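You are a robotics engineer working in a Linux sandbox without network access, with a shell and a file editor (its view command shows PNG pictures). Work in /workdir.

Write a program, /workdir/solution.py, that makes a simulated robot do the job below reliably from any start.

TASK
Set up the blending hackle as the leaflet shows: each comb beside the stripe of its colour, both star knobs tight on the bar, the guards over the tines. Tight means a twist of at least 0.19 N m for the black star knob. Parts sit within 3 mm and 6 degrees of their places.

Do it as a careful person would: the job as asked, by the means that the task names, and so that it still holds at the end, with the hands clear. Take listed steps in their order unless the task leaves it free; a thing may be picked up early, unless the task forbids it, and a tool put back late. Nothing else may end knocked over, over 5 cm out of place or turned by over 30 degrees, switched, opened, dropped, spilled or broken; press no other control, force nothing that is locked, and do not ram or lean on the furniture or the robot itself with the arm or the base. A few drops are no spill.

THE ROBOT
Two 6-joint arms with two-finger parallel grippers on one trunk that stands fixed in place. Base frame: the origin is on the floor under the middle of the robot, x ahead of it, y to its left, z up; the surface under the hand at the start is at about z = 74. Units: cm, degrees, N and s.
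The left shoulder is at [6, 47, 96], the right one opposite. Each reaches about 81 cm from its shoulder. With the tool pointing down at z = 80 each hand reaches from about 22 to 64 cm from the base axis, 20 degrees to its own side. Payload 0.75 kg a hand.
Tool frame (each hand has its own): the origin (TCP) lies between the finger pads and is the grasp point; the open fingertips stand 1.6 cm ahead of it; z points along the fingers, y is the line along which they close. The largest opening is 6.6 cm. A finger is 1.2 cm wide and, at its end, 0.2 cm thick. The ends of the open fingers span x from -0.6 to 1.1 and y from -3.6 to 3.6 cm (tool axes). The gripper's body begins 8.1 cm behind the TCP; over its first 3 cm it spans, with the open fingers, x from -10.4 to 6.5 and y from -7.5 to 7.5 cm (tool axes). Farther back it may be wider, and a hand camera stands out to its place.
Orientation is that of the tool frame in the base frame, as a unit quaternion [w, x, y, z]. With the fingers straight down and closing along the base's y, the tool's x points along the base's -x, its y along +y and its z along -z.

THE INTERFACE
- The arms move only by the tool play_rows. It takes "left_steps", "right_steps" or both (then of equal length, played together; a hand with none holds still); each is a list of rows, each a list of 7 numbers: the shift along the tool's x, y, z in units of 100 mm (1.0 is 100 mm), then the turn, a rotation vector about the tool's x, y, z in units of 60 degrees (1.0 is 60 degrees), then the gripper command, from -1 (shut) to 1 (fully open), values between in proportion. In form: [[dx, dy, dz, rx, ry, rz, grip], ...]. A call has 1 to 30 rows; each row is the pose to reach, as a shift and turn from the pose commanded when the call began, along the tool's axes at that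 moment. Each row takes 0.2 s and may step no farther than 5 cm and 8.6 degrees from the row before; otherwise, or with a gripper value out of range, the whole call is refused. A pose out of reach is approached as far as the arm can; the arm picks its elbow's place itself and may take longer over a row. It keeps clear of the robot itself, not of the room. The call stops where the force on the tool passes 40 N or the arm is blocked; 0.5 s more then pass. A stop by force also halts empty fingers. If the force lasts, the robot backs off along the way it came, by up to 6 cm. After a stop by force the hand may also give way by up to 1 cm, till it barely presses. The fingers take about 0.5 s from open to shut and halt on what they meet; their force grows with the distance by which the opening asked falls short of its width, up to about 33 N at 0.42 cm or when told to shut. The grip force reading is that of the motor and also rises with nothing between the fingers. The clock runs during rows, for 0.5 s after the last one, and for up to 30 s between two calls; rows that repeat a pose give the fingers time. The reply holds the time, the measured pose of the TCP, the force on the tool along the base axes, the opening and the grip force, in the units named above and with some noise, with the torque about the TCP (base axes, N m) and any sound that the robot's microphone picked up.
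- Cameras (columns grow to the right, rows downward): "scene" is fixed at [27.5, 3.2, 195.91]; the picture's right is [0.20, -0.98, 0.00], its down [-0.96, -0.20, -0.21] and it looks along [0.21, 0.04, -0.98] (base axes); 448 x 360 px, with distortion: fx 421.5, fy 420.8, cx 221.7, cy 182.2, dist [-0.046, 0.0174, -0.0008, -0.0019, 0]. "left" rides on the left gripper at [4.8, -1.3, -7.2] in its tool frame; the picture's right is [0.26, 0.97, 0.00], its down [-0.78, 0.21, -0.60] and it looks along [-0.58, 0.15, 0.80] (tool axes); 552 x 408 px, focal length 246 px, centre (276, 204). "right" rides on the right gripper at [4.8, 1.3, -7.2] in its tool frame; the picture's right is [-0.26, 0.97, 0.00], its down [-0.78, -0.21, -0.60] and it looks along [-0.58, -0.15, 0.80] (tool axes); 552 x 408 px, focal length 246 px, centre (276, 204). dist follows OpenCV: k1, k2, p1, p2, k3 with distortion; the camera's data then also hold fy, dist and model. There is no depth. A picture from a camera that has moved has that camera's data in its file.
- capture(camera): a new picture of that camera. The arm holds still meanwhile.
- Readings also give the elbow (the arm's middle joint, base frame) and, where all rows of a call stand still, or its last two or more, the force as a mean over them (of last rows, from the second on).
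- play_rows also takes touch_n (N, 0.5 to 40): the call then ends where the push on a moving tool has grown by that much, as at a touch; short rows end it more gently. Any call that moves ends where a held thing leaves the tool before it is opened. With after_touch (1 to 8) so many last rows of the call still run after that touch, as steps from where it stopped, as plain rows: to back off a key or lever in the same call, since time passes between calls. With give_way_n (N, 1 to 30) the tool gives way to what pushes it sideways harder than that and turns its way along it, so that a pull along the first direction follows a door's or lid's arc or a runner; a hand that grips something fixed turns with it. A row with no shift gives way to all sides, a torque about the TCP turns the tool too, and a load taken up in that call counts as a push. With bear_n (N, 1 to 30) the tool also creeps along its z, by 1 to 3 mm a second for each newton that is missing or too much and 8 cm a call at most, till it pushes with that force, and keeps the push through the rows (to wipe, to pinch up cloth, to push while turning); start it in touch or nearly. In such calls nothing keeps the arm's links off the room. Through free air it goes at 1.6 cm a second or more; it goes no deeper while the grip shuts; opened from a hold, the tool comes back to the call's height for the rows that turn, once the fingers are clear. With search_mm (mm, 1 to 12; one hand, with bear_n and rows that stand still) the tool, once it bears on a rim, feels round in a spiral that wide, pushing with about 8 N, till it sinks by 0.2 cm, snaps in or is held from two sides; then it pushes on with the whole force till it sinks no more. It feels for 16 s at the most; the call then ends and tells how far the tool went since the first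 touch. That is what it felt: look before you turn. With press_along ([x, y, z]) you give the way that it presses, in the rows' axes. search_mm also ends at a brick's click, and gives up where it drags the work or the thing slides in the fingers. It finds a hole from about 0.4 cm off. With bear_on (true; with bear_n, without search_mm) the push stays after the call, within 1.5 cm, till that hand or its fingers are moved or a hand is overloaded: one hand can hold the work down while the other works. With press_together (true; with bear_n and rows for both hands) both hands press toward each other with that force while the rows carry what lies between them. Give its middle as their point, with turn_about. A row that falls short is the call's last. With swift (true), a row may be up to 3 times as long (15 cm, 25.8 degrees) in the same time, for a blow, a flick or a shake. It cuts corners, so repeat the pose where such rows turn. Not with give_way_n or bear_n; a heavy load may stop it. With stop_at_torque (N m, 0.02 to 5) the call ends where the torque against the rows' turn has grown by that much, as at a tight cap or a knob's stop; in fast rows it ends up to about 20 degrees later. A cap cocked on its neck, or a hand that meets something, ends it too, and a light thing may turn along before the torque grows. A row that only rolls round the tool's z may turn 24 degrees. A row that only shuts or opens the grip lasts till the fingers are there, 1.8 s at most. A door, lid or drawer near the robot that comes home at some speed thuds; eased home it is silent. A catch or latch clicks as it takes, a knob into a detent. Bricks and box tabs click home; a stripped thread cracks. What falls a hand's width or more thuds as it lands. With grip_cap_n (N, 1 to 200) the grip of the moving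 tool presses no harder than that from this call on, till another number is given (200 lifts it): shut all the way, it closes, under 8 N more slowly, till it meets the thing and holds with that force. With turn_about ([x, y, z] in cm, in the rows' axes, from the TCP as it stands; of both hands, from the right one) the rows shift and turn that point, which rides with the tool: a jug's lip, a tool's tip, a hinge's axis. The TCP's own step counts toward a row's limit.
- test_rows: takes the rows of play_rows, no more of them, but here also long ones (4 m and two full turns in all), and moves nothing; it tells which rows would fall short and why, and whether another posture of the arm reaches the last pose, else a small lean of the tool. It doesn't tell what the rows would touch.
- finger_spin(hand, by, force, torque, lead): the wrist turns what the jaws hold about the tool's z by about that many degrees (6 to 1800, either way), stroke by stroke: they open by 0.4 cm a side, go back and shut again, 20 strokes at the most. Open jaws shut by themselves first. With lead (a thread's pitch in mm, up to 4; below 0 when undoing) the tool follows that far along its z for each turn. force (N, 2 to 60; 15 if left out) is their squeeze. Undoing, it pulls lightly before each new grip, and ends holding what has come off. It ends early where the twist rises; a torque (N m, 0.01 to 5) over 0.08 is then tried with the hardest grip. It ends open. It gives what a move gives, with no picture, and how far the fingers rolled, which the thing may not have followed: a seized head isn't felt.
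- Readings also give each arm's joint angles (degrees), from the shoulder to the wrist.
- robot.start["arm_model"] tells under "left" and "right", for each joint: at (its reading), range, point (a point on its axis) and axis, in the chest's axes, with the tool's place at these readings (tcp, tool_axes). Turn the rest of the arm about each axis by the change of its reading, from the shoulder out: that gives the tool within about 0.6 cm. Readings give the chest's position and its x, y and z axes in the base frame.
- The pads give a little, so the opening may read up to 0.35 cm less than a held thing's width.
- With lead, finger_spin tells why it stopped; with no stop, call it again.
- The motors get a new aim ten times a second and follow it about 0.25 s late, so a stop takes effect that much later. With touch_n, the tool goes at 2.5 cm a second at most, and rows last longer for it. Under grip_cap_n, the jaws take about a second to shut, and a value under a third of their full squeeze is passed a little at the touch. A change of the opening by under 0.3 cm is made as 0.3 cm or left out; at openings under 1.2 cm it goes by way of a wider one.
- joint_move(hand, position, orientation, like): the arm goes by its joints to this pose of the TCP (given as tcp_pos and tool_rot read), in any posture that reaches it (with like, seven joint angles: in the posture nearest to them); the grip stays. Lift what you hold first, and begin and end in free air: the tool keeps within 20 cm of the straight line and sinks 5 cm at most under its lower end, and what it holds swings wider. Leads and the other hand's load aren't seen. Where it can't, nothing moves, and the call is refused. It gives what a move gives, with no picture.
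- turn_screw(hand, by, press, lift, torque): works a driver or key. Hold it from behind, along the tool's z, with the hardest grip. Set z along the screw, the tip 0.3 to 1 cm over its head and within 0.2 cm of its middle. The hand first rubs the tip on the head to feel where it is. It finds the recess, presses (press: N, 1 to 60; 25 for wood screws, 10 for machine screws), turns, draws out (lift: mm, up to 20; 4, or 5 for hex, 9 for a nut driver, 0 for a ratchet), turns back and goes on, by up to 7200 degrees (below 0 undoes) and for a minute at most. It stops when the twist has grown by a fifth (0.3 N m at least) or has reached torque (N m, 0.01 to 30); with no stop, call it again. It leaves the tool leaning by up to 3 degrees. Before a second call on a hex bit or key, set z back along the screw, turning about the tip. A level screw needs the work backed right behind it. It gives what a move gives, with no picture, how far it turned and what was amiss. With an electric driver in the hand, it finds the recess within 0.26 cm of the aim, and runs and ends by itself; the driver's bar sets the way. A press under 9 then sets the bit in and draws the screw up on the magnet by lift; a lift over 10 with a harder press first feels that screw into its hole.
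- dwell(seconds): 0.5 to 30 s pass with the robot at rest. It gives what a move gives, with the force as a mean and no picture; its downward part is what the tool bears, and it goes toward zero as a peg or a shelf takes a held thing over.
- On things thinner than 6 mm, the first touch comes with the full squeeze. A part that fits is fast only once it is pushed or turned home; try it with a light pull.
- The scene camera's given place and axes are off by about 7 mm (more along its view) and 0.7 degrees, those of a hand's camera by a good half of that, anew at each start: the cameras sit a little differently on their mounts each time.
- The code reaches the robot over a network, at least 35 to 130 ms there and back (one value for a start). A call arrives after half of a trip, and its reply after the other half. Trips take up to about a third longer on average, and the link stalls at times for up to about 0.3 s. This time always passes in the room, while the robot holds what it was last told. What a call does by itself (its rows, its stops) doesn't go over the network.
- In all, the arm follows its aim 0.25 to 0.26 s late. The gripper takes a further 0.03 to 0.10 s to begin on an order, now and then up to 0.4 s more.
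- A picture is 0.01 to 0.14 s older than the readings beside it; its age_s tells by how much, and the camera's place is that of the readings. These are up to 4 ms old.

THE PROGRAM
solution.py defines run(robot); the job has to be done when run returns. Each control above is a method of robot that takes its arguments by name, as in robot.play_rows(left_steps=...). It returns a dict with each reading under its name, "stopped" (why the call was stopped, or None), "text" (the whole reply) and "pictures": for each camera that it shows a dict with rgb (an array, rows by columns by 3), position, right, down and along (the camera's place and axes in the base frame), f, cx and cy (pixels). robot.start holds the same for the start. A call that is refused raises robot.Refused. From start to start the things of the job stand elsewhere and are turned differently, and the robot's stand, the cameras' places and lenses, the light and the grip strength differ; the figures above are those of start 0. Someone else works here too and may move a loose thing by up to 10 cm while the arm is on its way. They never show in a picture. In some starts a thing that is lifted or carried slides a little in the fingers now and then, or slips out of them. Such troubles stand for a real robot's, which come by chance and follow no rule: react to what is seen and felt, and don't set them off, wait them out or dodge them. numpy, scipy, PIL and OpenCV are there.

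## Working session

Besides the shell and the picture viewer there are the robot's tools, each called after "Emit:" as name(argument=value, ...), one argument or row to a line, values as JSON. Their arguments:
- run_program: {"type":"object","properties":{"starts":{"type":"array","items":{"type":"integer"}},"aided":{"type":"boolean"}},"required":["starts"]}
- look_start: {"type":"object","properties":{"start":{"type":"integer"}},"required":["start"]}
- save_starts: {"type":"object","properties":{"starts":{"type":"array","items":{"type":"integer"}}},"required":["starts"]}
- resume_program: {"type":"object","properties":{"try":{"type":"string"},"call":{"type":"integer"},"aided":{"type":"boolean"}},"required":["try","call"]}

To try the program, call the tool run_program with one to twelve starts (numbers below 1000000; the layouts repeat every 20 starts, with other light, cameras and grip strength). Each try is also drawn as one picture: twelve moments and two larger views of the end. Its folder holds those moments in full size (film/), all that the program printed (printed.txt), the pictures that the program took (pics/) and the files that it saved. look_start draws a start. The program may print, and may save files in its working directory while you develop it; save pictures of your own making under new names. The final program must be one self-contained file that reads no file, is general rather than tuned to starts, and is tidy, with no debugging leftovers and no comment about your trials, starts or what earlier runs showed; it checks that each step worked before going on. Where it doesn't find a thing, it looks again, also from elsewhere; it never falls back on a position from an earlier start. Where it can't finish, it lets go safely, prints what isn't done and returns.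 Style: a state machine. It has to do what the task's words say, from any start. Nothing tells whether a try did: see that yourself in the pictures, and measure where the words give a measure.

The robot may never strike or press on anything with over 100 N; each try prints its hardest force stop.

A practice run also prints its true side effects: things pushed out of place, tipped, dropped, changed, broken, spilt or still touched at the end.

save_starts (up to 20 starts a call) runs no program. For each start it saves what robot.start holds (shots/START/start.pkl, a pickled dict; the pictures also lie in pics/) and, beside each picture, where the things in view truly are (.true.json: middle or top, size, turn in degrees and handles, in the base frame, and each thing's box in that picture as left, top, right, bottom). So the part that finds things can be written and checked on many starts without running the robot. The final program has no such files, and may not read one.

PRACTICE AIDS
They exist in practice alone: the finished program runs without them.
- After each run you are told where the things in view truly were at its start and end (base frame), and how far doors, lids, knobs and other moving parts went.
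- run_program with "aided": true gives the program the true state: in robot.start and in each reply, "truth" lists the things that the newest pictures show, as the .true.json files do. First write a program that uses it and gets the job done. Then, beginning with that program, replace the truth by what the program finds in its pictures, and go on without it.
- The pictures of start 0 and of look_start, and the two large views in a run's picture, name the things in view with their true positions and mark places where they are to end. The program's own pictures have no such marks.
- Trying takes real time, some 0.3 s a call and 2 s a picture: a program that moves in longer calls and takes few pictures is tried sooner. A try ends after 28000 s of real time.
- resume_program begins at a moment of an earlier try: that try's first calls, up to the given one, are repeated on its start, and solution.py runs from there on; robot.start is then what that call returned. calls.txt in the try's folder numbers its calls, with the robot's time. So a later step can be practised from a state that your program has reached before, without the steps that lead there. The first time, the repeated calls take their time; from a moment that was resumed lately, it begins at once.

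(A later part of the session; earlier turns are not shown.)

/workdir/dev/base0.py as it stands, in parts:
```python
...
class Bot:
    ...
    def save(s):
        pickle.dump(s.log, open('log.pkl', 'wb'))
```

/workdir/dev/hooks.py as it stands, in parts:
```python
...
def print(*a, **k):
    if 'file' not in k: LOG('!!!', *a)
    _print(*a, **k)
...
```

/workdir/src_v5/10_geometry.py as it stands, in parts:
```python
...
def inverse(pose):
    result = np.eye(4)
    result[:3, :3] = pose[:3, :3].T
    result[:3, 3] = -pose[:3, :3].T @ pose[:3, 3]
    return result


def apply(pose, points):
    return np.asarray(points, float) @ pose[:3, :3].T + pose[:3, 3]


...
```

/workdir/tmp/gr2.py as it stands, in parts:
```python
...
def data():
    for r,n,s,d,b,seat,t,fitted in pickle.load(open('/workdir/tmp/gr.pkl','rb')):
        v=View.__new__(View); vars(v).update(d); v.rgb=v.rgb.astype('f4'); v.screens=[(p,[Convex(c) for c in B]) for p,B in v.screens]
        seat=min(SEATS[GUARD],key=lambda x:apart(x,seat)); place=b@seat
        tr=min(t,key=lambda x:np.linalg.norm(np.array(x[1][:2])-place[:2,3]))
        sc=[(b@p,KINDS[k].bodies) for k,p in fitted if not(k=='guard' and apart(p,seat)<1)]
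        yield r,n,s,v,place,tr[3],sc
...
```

```bash
cd /workdir && cat src/10_geometry.py src/20_vision.py | head -420; cat tmp/gr.py tmp/gr2.py; cat dev/g.py | head -80
```

```text
import contextlib
import enum
import itertools

import cv2
import numpy as np
from scipy import ndimage
from scipy.spatial import ConvexHull
from scipy.spatial.transform import Rotation

# ------------------------------------------------------------------ geometry (cm, degrees)


def shift(x=0.0, y=0.0, z=0.0):
    pose = np.eye(4)
    pose[:3, 3] = x, y, z
    return pose


def turn(x=0.0, y=0.0, z=0.0):
    pose = np.eye(4)
    pose[:3, :3] = cv2.Rodrigues(np.radians([x, y, z]))[0]
    return pose


def frame(axes, origin):
    pose = np.eye(4)
    left, _, right = np.linalg.svd(axes)
    pose[:3, :3], pose[:3, 3] = left @ right, origin
    return pose


def inverse(pose):
    result = np.eye(4)
    result[:3, :3] = pose[:3, :3].T
    result[:3, 3] = -pose[:3, :3].T @ pose[:3, 3]
    return result


def apply(pose, points):
    return np.asarray(points, float) @ pose[:3, :3].T + pose[:3, 3]


def moved(pose, step):
    """The pose after a shift and a turn (six numbers) in its own axes."""
    return pose @ shift(*step[:3]) @ turn(*step[3:])


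def difference(start, end):
    """The step that moves start to end."""
    between = inverse(start) @ end
    return np.r_[between[:3, 3], Rotation.from_matrix(between[:3, :3]).as_rotvec(degrees=True)]


def flat(x, y, z, yaw):
    return shift(x, y, z) @ turn(z=yaw)


def yaw_of(pose):
    return np.degrees(np.arctan2(pose[1, 0], pose[0, 0]))


def tilt_of(pose):
    return np.degrees(np.arccos(np.clip(pose[2, 2], -1, 1)))


def wrap(angle, period=360.0):
    return (angle + period / 2) % period - period / 2


def unit(vectors):
    return vectors / np.maximum(np.linalg.norm(vectors, axis=-1, keepdims=True), 1e-9)


def apart(a, b):
    """The level distance between two poses."""
    return np.linalg.norm(a[:2, 3] - b[:2, 3])


def within(a, b, cm, degrees):
    step = difference(a, b)
    return np.linalg.norm(step[:3]) < cm and np.linalg.norm(step[3:]) < degrees


class Convex:
    """A convex body: its corners, its planes and its edges with their two faces."""

    def __init__(self, corners):
        self.corners = np.array(corners, float)
        hull = ConvexHull(self.corners)
        self.planes = np.unique(hull.equations.round(6), axis=0)
        edges = []
        for i, neighbours in enumerate(hull.neighbors):
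            for j in neighbours:
                a, b = hull.equations[i, :3], hull.equations[j, :3]
                if j > i and a @ b < 0.9999:
                    ends = np.intersect1d(hull.simplices[i], hull.simplices[j])
                    edges.append([*self.corners[ends], a, b])
        self.edges = np.array(edges)

    def pierce(self, eye, points):
        """Where the rays from the eye (0) through the points (1) enter and leave."""
        rate = (points - eye) @ self.planes[:, :3].T
        rate[np.abs(rate) < 1e-9] = 1e-9
        at = -(self.planes[:, :3] @ eye + self.planes[:, 3]) / rate
        return np.where(rate < 0, at, -np.inf).max(1), np.where(rate > 0, at, np.inf).min(1)

    def distance(self, points):
        """About how far the points lie outside (below zero: inside)."""
        return (points @ self.planes[:, :3].T + self.planes[:, 3]).max(1)


def box(length, width, bottom, top, x=0.0, y=0.0):
    return Convex(list(itertools.product((x - length / 2, x + length / 2),
                                         (y - width / 2, y + width / 2), (bottom, top))))


def ring(radius, z, count, phase=0.0, x=0.0, y=0.0):
    angle = np.radians(phase + np.arange(count) * 360 / count)
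    return np.c_[x + radius * np.cos(angle), y + radius * np.sin(angle), np.full(count, z)]


def prism(radius, bottom, top, count, x=0.0, y=0.0):
    return Convex(np.r_[ring(radius, bottom, count, 0, x, y), ring(radius, top, count, 0, x, y)])


# ------------------------------------------------------------------ pictures and edge fitting

GREY = np.array([0.3, 0.5, 0.2])
WIDE, NEAR = (12, 9, 6, 4, 3, 2, 1.5), (6, 4, 3, 2, 1.5)  # how far, in pixels, the rounds of a fit look for edges


class View:
    """A picture without distortion, its camera's pose and the bodies that may hide things in it."""

    def __init__(self, picture, pose, gains=1.0):
        self.f, self.centre = picture["f"], np.array([picture["cx"], picture["cy"]])
        rgb = np.ascontiguousarray(picture["rgb"])
        if picture.get("dist") is not None:
            lens, ideal = (np.array([[self.f, 0, self.centre[0]], [0, fy, self.centre[1]], [0, 0, 1]])
                           for fy in (picture.get("fy", self.f), self.f))
            rgb = cv2.undistort(rgb, lens, np.array(picture["dist"], float), None, ideal)
        self.rgb = np.minimum(rgb * gains, 255 * np.min(gains)).astype(np.float32)
        self.size = np.array(rgb.shape[1::-1])
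        self.pose = pose
        self.screens = []
        self.shades = {}

    @property
    def eye(self):
        return self.pose[:3, 3]

    def move_to(self, pose):
        change = pose @ inverse(self.pose)
        self.pose, self.screens = pose, [(change @ place, bodies) for place, bodies in self.screens]

    def hide(self, screens):
        self.screens, self.shades = self.screens + screens, {}

    def project(self, points):
        local = apply(inverse(self.pose), points)
        depth = local[..., 2:]
        return np.where(depth > 0.3, self.f * local[..., :2] / np.maximum(depth, 0.3) + self.centre, -1e4)

    def rays(self, pixels):
        pixels = (np.asarray(pixels, float) - self.centre) / self.f
        return np.concatenate([pixels, np.ones_like(pixels[..., :1])], -1) @ self.pose[:3, :3].T

    def on_level(self, pixels, z):
        rays = self.rays(pixels)
        return self.eye + rays * (z - self.eye[2]) / np.minimum(rays[..., 2:], -1e-3)

    def inside(self, pixels, border=3):
        return ((pixels >= border) & (pixels <= self.size - 1 - border)).all(-1)

    def sample(self, image, pixels):
        maps = pixels.astype(np.float32).reshape(len(pixels), -1, 2)
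        values = cv2.remap(image, maps, None, cv2.INTER_LINEAR, borderMode=cv2.BORDER_REPLICATE)
        return values.reshape(pixels.shape[:-1] + image.shape[2:])

    def shows(self, points, screens=()):
        """Which points lie in the picture with no known body before them."""
        shown = self.inside(self.project(points))
        for pose, bodies in [*self.screens, *screens]:
            back = inverse(pose)
            eye, local = apply(back, self.eye), apply(back, points)
            for body in bodies:
                enter, leave = body.pierce(eye, local)
                shown &= ~((enter < leave) & (enter < 0.995) & (leave > 0))
        return shown

    def veil(self, screens):
        """A screen that hides all that is seen against these bodies: they are shrunk towards the eye."""
        return np.eye(4), [Convex(self.eye + (apply(pose, body.corners + 0.12 * np.sign(body.corners - body.corners.mean(0)))
                                              - self.eye) / 10) for pose, bodies in screens for body in bodies]

    def cover(self, screens):
        """A mask of the pixels that these bodies cover."""
        mask = np.zeros(self.rgb.shape[:2], np.uint8)
        for pose, bodies in screens:
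            for body in bodies:
                pixels = self.project(apply(pose, body.corners))
                pixels = pixels[pixels[:, 0] > -1e4]
                if len(pixels) > 2:
                    hull = cv2.convexHull((pixels * 4).round().astype(np.int32))
                    cv2.fillConvexPoly(mask, hull, 1, shift=2)
        return mask > 0

    def shade(self, name):
        """A map from -1 to 1 of how well each pixel has the named colour."""
        if not self.shades:
            logs = np.log(cv2.GaussianBlur(self.rgb, (0, 0), 0.7) + 8)
            warm, green = logs[..., 0] - logs[..., 2], logs[..., 1] - (logs[..., 0] + logs[..., 2]) / 2
            light = np.exp(logs @ GREY.astype(np.float32))
            red = ramp(green, -0.13, -0.27) * ramp(warm, 0.25, 0.45)
            plain = ramp(np.abs(warm), 0.26, 0.14)
            table = plain * ramp(green, 0.035, 0.065)
            self.shades = {"red": red, "blue": ramp(warm, -0.15, -0.4), "wood": ramp(warm, 0.2, 0.38) * (1 - red),
                           "table": table, "grey": plain - table, "black": ramp(light, 135, 95) * plain,
                           "light": ramp(light, 40, 280), "free": ~self.cover(self.screens)}
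        return 2 * self.shades[name].astype(np.float32) - 1


def ramp(values, none, full):
    return np.clip((values - none) / (full - none), 0, 1)


class Plan:
    """A level grid over the table on which pictures are laid out and shapes are looked for."""

    def __init__(self, low, high, cell):
        self.cell = cell
        self.grid = np.stack(np.meshgrid(*(np.arange(a, b, cell) for a, b in zip(low, high)), indexing="ij"), -1)

    def cells(self, x, y):
        return tuple(np.clip((values - low) / self.cell + 0.5, 0, count - 1).astype(int)
                     for values, low, count in zip((x, y), self.grid[0, 0], self.grid.shape))

    def paint(self, layer, points, value):
        """Fills the points' hull, as seen from above."""
        rows, columns = self.cells(points[:, 0], points[:, 1])
        cv2.fillConvexPoly(layer, cv2.convexHull(np.c_[columns, rows].astype(np.int32)), value)

    def layer(self, views, shade, *levels, unseen=0.0):
        """How well the upright column over each cell has the shade, mainly by the nearest views that show it."""
        total, weights = 1e-9 * unseen, 1e-9
        for view in views:
            values = []
            for z in levels:
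                points = np.dstack([self.grid, np.full(self.grid.shape[:2], z)])
                pixels = view.project(points)
                known = view.inside(pixels, 1) & (view.sample(view.shade("free"), pixels) > 0)
                values.append(np.where(known, view.sample(view.shade(shade), pixels), np.nan))
            weight = np.isfinite(values).mean(0) ** 2 * (30 / np.linalg.norm(points - view.eye, axis=2)) ** 5
            total, weights = total + weight * np.nan_to_num(np.fmin.reduce(values)), weights + weight
        return (total / weights).astype(np.float32)

    def search(self, layers, yaws, count=1, gaps=(2.5, 2.5)):
        """The best places (score, x, y, yaw) of a shape: for each layer, rectangles (x, y, length, width, weight).

        They lie at least the gaps apart, along the shape or across it."""
        reach = max(np.hypot(abs(x) + length / 2, abs(y) + width / 2)
                    for _, shape in layers for x, y, length, width, _ in shape)
        steps = np.arange(-int(reach / self.cell) - 1, int(reach / self.cell) + 2) * self.cell
        spots = np.stack(np.meshgrid(steps, steps, indexing="ij"), -1)
        scores = []
        for yaw in yaws:
            u, v = np.moveaxis(spots @ turn(z=yaw)[:2, :2], -1, 0)
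            kernels = [sum(weight * ramp(length / 2 - np.abs(u - x), -self.cell / 2, self.cell / 2)
                           * ramp(width / 2 - np.abs(v - y), -self.cell / 2, self.cell / 2)
                           for x, y, length, width, weight in shape) for _, shape in layers]
            scores.append(sum(cv2.filter2D(layer, -1, kernel, borderType=cv2.BORDER_CONSTANT)
                              for (layer, _), kernel in zip(layers, kernels)) / np.abs(kernels).sum())
        best, which, found = np.max(scores, 0), np.argmax(scores, 0), []
        for _ in range(count):
            cell = np.unravel_index(best.argmax(), best.shape)
            found.append((best[cell], *self.grid[cell], yaws[which[cell]]))
            best[(np.abs((self.grid - self.grid[cell]) @ turn(z=found[-1][3])[:2, :2]) < gaps).all(2)] = -9
        return found


def edge_rows(a, b, outward, colour, eye, signed=True, spacing=0.013):
    """Samples along an edge, evenly spaced as the eye sees it: point, tangent, outward way, colour weights, sign flag.

    The weighted colour falls in the outward way, or, without a sign, just changes."""
    tangent = unit(np.subtract(b, a, dtype=float))
    margin = min(0.12, np.linalg.norm(np.subtract(b, a)) / 4)
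    a, b = a + margin * tangent, b - margin * tangent
    near, far = np.linalg.norm(a - eye), np.linalg.norm(b - eye)
    count = int(np.clip(np.linalg.norm((a - eye) / near - (b - eye) / far) / spacing, 1, 60) + 0.5)
    even = (np.arange(count) + 0.5) / count
    along = even * near / (even * near + (1 - even) * far)
    return np.c_[a + along[:, None] * (b - a), np.tile(np.r_[tangent, outward, colour, signed], (count, 1))]


def rectangle_rows(x, y, z, length, width, colour, eye, sign=1.0):
    corners = np.array([[1, 1, 0], [-1, 1, 0], [-1, -1, 0], [1, -1, 0]]) * [length / 2, width / 2, 0]
    return np.vstack([edge_rows(a + [x, y, z], b + [x, y, z], sign * unit(a + b), colour, eye)
                      for a, b in zip(corners, np.roll(corners, -1, 0))])


def circle_rows(x, radius, colour, eye, signed=True):
    """Samples round a level circle."""
    count = int(np.clip(600 * radius / np.linalg.norm(eye - [x, 0, 0]), 4, 24))
    outward = ring(1.0, 0.0, count)
    return np.c_[outward * radius + [x, 0, 0], np.cross([0, 0, 1], outward), outward,
                 np.tile(np.r_[colour, signed], (count, 1))]


def outline_rows(bodies, eye, colour, signed=True, rounding=0.0, spacing=0.013):
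    """Samples along the silhouette of a union of convex bodies with rounded edges."""
    found = [np.zeros((0, 13))]
    for body in bodies:
        for a, b, first, second in body.edges:
            if (first @ (eye - a) > 0) == (second @ (eye - a) > 0):
                continue
            outward = unit(np.cross(b - a, a - eye))
            outward *= np.sign(outward @ (first + second))
            rows = edge_rows(a, b, outward, colour, eye, signed, spacing)
            for other in bodies:
                if other is not body:
                    enter, leave = other.pierce(eye, rows[:, :3] + 0.03 * outward)
                    rows = rows[enter > leave]
            rows[:, :3] += rounding * outward
            found.append(rows)
    return np.vstack(found)


def crease_rows(bodies, eye, colour, signed=False):
    """Samples along the visible edges between two visible faces; the upper face is the inner side."""
    found = [np.zeros((0, 13))]
    for body in bodies:
        for a, b, first, second in body.edges:
            if min(first @ unit(eye - a), second @ unit(eye - a)) < 0.12:
                continue
            outward = (second - first) * (1 if first[2] > second[2] else -1)
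            rows = edge_rows(a, b, unit(outward), colour, eye, signed)
            for other in bodies:
                if other is not body:
                    enter, leave = other.pierce(eye, rows[:, :3] + 0.02 * (first + second))
                    rows = rows[(enter > leave) | (enter > 1)]
            found.append(rows)
    return np.vstack(found)


def match_edges(view, pose, rows, reach, contrast):
    """For each sample: its pixel, its normal in the picture, how far along that the edge lies, and if one does."""
    points = apply(pose, rows[:, :3])
    pixels = view.project(points)
    tangent = unit(view.project(points + 0.01 * rows[:, 3:6] @ pose[:3, :3].T) - pixels)
    normal = tangent[:, ::-1] * [-1, 1]
    outward = view.project(points + 0.01 * rows[:, 6:9] @ pose[:3, :3].T) - pixels
    normal *= np.where((outward * normal).sum(1) < 0, -1, 1)[:, None]
    steps = np.arange(-reach - 1.0, reach + 1.01, 0.5)
    line = pixels[:, None] + steps[:, None] * normal[:, None]
    colours = sum(view.sample(view.rgb, line + side * tangent[:, None]) for side in (-1, 0, 1)) / 3
    fall = colours[:, :-2] - colours[:, 2:]
    slope = np.where(rows[:, 12:] > 0, (fall * rows[:, None, 9:12]).sum(2), 0.6 * np.linalg.norm(fall, axis=2))
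    middle, steps = slope[:, 1:-1], steps[2:-2]
    peaks = (middle >= slope[:, :-2]) & (middle > slope[:, 2:]) & (middle > contrast)
    score = peaks * np.sqrt(np.abs(middle)) * np.exp(-0.5 * (steps / (0.7 * reach + 0.5)) ** 2)
    best, each = score.argmax(1), np.arange(len(rows))
    before, peak, after = (slope[each, best + k] for k in range(3))
    offset = steps[best] + 0.25 * (before - after) / np.minimum(before - 2 * peak + after, -1e-6)
    return pixels, normal, offset, peaks[each, best]


class Fit:
    """A fitted pose, how many edge samples agree with it, how many were expected, and its covariance."""

    def __init__(self, pose, count, expected, covariance):
        self.pose, self.count, self.expected, self.covariance = pose, count, expected, covariance
        self.share = count / max(expected, 1)

    def worth(self):
        return self.count * self.share ** 2


def fit_pose(views, model, pose, sigma, reaches=NEAR, screens=(), prior=None, contrast=5.0):
    """Moves the pose till the model's edges lie on those of the views.

    model(eye) gives the edge samples; sigma tells how far the pose may stray from the prior, in its own axes."""
    prior = pose if prior is None else prior
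    stiffness = 1 / np.asarray(sigma, float) ** 2
    for reach in reaches:
        slopes, offsets, expected = [np.zeros((0, 6))], [np.zeros(0)], 0
        for view in views:
            rows = model(apply(inverse(pose), view.eye))
            rows = rows[view.shows(apply(pose, rows[:, :3]), screens)]
            if len(rows) == 0:
                continue
            pixels, normal, offset, found = match_edges(view, pose, rows, reach, contrast)
            change = [view.project(apply(moved(pose, 1e-3 * step), rows[:, :3])) - pixels for step in np.eye(6)]
            slopes.append(np.einsum("knd,nd->nk", 1e3 * np.array(change), normal)[found])
            offsets.append(offset[found])
            expected += len(rows)
        slopes, offsets = np.vstack(slopes), np.concatenate(offsets)
        step, strayed = np.zeros(6), difference(prior, pose)
        for scale in np.geomspace(reach, max(reach / 5, 0.35), 5):
            weight = 2 / (1 + ((offsets - slopes @ step) / scale) ** 2) ** 2 / max(scale, 1.0) ** 2
            information = slopes.T @ (slopes * weight[:, None]) + np.diag(stiffness)
            step = np.linalg.solve(information, slopes.T @ (weight * offsets) - stiffness * strayed)
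        pose = moved(pose, step)
    count = int((np.abs(offsets - slopes @ step) < 0.8).sum())
    return Fit(pose, count, expected, np.linalg.inv(information))


def best_fit(views, model, guesses, sigma, reaches, screens=(), enough=0.85):
    """The best of the fits from several first guesses."""
    fits = []
    for guess in guesses:
        fits.append(fit_pose(views, model, guess, sigma, reaches, screens))
        if fits[-1].share > enough and fits[-1].count > 15:
            break
    return max(fits, key=Fit.worth)
import sys; sys.path.insert(0,'/workdir/dev')
from g import *
import zlib
def mom(run,off,test):
    R={n+off:(k,kw,rep) for n,k,kw,rep in rep_iter(run) if n==0 or (k=='capture' and kw['camera']!='scene')}
    st=R[off][2]
    for n,hand,chain,loc,z in index(run):
        if not test(n,chain): continue
        class Rb: start=dict(st,pictures={h:R[n][2]['pictures'][hand] for h in('left','right')}); Refused=Exception
        j=Job(Rb); g['_restore'](j,pickle.loads(zlib.decompress(z))); a=getattr(j,hand)
        v=g['_view'](a,R[n][2]['pictures'][hand]); v.n=n; v.chain=chain; yield j,v,loc
def truths(run):
    T={}
    for l in open(f'/workdir/runs/{run}/log.txt'):
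        m=re.match(r'TRUTH (\S+) (?:free )?#(\d+) (.*)',l)
        if m: T[int(m[2])]=[t for t in eval(m[3]) if 'tine' in t[0] and t[1][2]>84]
    return T
if __name__=='__main__':
    out=[]
    for run in('029_start216','030_start216'):
        T=truths(run)
        for j,v,loc in mom(run,694,lambda n,c:(n-1 in T and 'seated' not in c) or (n+1 in T and 'seated' in c)):
            t=T.get(v.n-1) if 'seated' not in v.chain else T[v.n+1]
            seat=loc['seat']; v.arm=None
            out.append((run,v.n,'seated' in v.chain,v,j.block,seat,t,[(p.kind.name,p.pose) for p in j.fitted]))
    for o in out: o[3].screens=[(p,[b.corners for b in B]) for p,B in o[3].screens]
    pickle.dump([(r,n,s,dict(vars(v),rgb=v.rgb.astype('f2')),b,se,t,f) for r,n,s,v,b,se,t,f in out],open('/workdir/tmp/gr.pkl','wb')); print(len(out))
import sys; sys.path.insert(0,'/workdir/dev')
from g import *
KINDS={k.name:k for k in SEATS}
def data():
    for r,n,s,d,b,seat,t,fitted in pickle.load(open('/workdir/tmp/gr.pkl','rb')):
        v=View.__new__(View); vars(v).update(d); v.rgb=v.rgb.astype('f4'); v.screens=[(p,[Convex(c) for c in B]) for p,B in v.screens]
        seat=min(SEATS[GUARD],key=lambda x:apart(x,seat)); place=b@seat
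        tr=min(t,key=lambda x:np.linalg.norm(np.array(x[1][:2])-place[:2,3]))
        sc=[(b@p,KINDS[k].bodies) for k,p in fitted if not(k=='guard' and apart(p,seat)<1)]
        yield r,n,s,v,place,tr[3],sc
if __name__=='__main__':
    for r,n,s,v,place,tilt,sc in data():
        if s: continue
        fs=[fit_pose([v],GUARD.model,place@shift(z=-1.7)@turn(x=roll)@shift(z=1.7),[.3,.3,.15,5,.7,1],(9,6,4,3,2,1.5),sc) for roll in(0,5,-5,10,-10)]
        f=max(fs,key=Fit.worth)
        print(r[:3],n,'truth',tilt,'fit %.1f'%np.degrees(f.pose[2,1]),'%.2f'%f.share,difference(place,f.pose)[[0,1,2,5]],[(round(np.degrees(x.pose[2,1])),x.count) for x in fs])
"""from g import * : the present sources and the dev tools"""
import sys; sys.path.insert(0,'/workdir/dev')
from play import *; from tools import *
g=fresh(); globals().update({k:v for k,v in g.items() if k not in('print','run') and not k.startswith('__')})
def runs(pat): return sorted((d.split('/')[-1] for p in pat.split(',') for d in glob.glob('/workdir/runs/'+p)),key=lambda d:(d[:3],int(d.split('start')[1])))
def D(v,items,scale=2,crop=None,gamma=.8): return draw(g,v,items,scale=scale,crop=crop,gamma=gamma)
GREEN,REDC,CYAN=(0,255,0),(255,0,0),(0,255,255)
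def rep_iter(run):
    f=open(f'/workdir/runs/{run}/replies.pkl','rb'); n=-1
    while True:
        try: k,kw,rep=pickle.load(f)
        except Exception: break
        if isinstance(rep,str): continue
        n+=1; yield n,k,kw,rep
```

```bash
cd /workdir && cat src/60_tow.py | head -30; grep -n "guard\|GUARD" -i runs/028_start204/log.txt | grep -v "see_held\|spot" | tail -40 | cut -c1-200; cat > tmp/v1.py <<'E'
import sys; sys.path.insert(0,'/workdir/tmp')
from gr2 import *
ims=[]
for r,n,s,v,place,tilt,sc in data():
    if (not s and len(ims)<2 and tilt>5) or (s and 2<=len(ims)<4 and tilt>4):
        ims.append(np.clip(v.rgb,0,255).astype('u1')); print(r,n,s,tilt,apply(inverse(place),v.eye))
from PIL import Image
Image.fromarray(np.vstack([np.hstack(ims[:2]),np.hstack(ims[2:4])])).save('/workdir/tmp/a.png')
E
python tmp/v1.py
```

```text
# ------------------------------------------------------------------ planning the block's way

SAFE = 87.8  # a hand and what it holds clear everything above this height
LEAN, BAR_LEAN = 12.0, 22.0  # of the fingers; leaning away from the tines keeps them off these
STROKE = 38.0  # a knob is turned from this far before the block's axis to this far past it
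BAR_GRIP, GUARD_GRIP = 10.6, 5.5  # how far from their middles these are held
RELAY = 10.8  # how far behind the block's middle the hands pass things to each other


class Tow:
    """Plans the pulls on the block's studs that bring it to where both arms can work on it.

    Level points and directions are complex numbers here."""

    STEP, SWING = 2.0, 25.0  # cm of a step; how far from the pulled stud the block pivots
    OUTLINE = np.r_[np.add.outer(np.linspace(-14.7, 14.7, 25), [5j, -5j]).ravel(),
                    np.add.outer(np.linspace(-5j, 5j, 9), [14.7, -14.7]).ravel()]

    def __init__(self, room, but=()):
        self.room, self.gap = room, room.open_ground([BLOCK, *but])

    @staticmethod
    def overreach(arm, tips, z, heading, lean=LEAN):
        back, up = (HAND + TIPS[2, 3]) * np.array([np.sin(np.radians(lean)), np.cos(np.radians(lean))])
        return np.hypot(np.abs(tips - back * heading - complex(*arm.shoulder[:2])), z + up - arm.shoulder[2]) - 58.5

    def fault(self, centre, axis):
        """By how many cm the block misses a good place for the work."""
1121:=== GUARD #753 t1383 real 2198
1123:  sight #755r share 0.98 n 148 guard [ 42.95 -35.8   77.54] yaw 178 tilt 3 off [ 0.    0.19  0.04 -0.39 -3.1   1.16]
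1148:  lower   LOWER guard attempt 0 [-0.07  0.15  0.23]
1169:  seated #784r share 0.96 n 183 CONFIRM guard True denials 0 views 1 [ 0.06  0.14 -0.05 -0.84  0.16 -0.03]
1172:=== GUARD #784 t1421 real 2260
1174:  sight #786r share 0.99 n 148 guard [ 48.63 -31.    77.72] yaw 174 tilt 0 off [ 0.01  0.05  0.14 -0.31  0.17  0.15]
1218:  lower   LOWER guard attempt 1 [ 0.13 -0.01  0.59]
1241:  seated #831r share 0.95 n 183 CONFIRM guard True denials 0 views 1 [ -0.04   0.42  -0.02 -12.11   0.25  -0.14]
1244:=== GUARD #831 t1471 real 2335
1246:  sight #833r share 0.79 n 122 guard [36.71 -1.5  87.53] yaw -81 tilt 9 off [ 0.22  0.26  1.26 -3.11  0.57  0.04]
1250:!!! guard: the fingers did not get the guard
1282:  seated #858r share 0.00 n 109 CONFIRM guard False denials 2 views 2 [-0.07  0.15 -0.04 -1.34  0.06  0.08]
1285:  seated #860r share 0.99 n 147 CONFIRM guard True denials 0 views 1 [ -0.12   0.45  -0.08 -11.94   0.14  -0.01]
1305:=== GUARD #860 t1513 real 2374
1307:  sight #862r share 0.43 n 41 guard [43.4   2.21 77.89] yaw 100 tilt 1 off [  -2.63    7.68   -8.74   -0.67   -0.74 -179.41]
1308:!!! guard: the guard is not where it was
1339:  seated #883r share 0.00 n 110 CONFIRM guard False denials 2 views 2 [-0.08 -0.02 -0.03  4.6   0.12  0.16]
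1342:  seated #885r share 0.95 n 144 CONFIRM guard True denials 0 views 1 [ -0.14   0.42  -0.06 -12.61  -0.08  -0.26]
1363:=== GUARD #885 t1553 real 2410
1365:  sight #887r share 0.95 n 150 guard [36.26 -1.31 86.41] yaw -81 tilt 7 off [-0.07 -0.05  0.33 -6.83 -0.49 -0.17]
1394:!!! guard: the block is not where it was
1427:  seated #927r share 0.95 n 134 CONFIRM guard True denials 0 views 1 [ 0.1  -0.09 -0.02  5.56  0.03 -0.  ]
1432:  seated #931r share 0.00 n 63 CONFIRM guard False denials 2 views 2 [ 0.    0.02  0.   -4.76  0.03 -0.27]
1453:=== GUARD #931 t1617 real 2501
1455:  sight #933r share 0.86 n 138 guard [39.15 -1.35 86.99] yaw -81 tilt 4 off [ 0.37 -0.18  0.73 -7.39 -3.06 -0.75]
1459:!!! guard: the fingers did not get the guard
029_start216 798 False 6 [11.69  1.33  6.3 ]
029_start216 822 False 7 [11.69  1.35  6.37]
029_start216 871 True 5 [ 9.07  8.16 10.07]
029_start216 986 True 6 [ 9.12  7.95 10.35]
```

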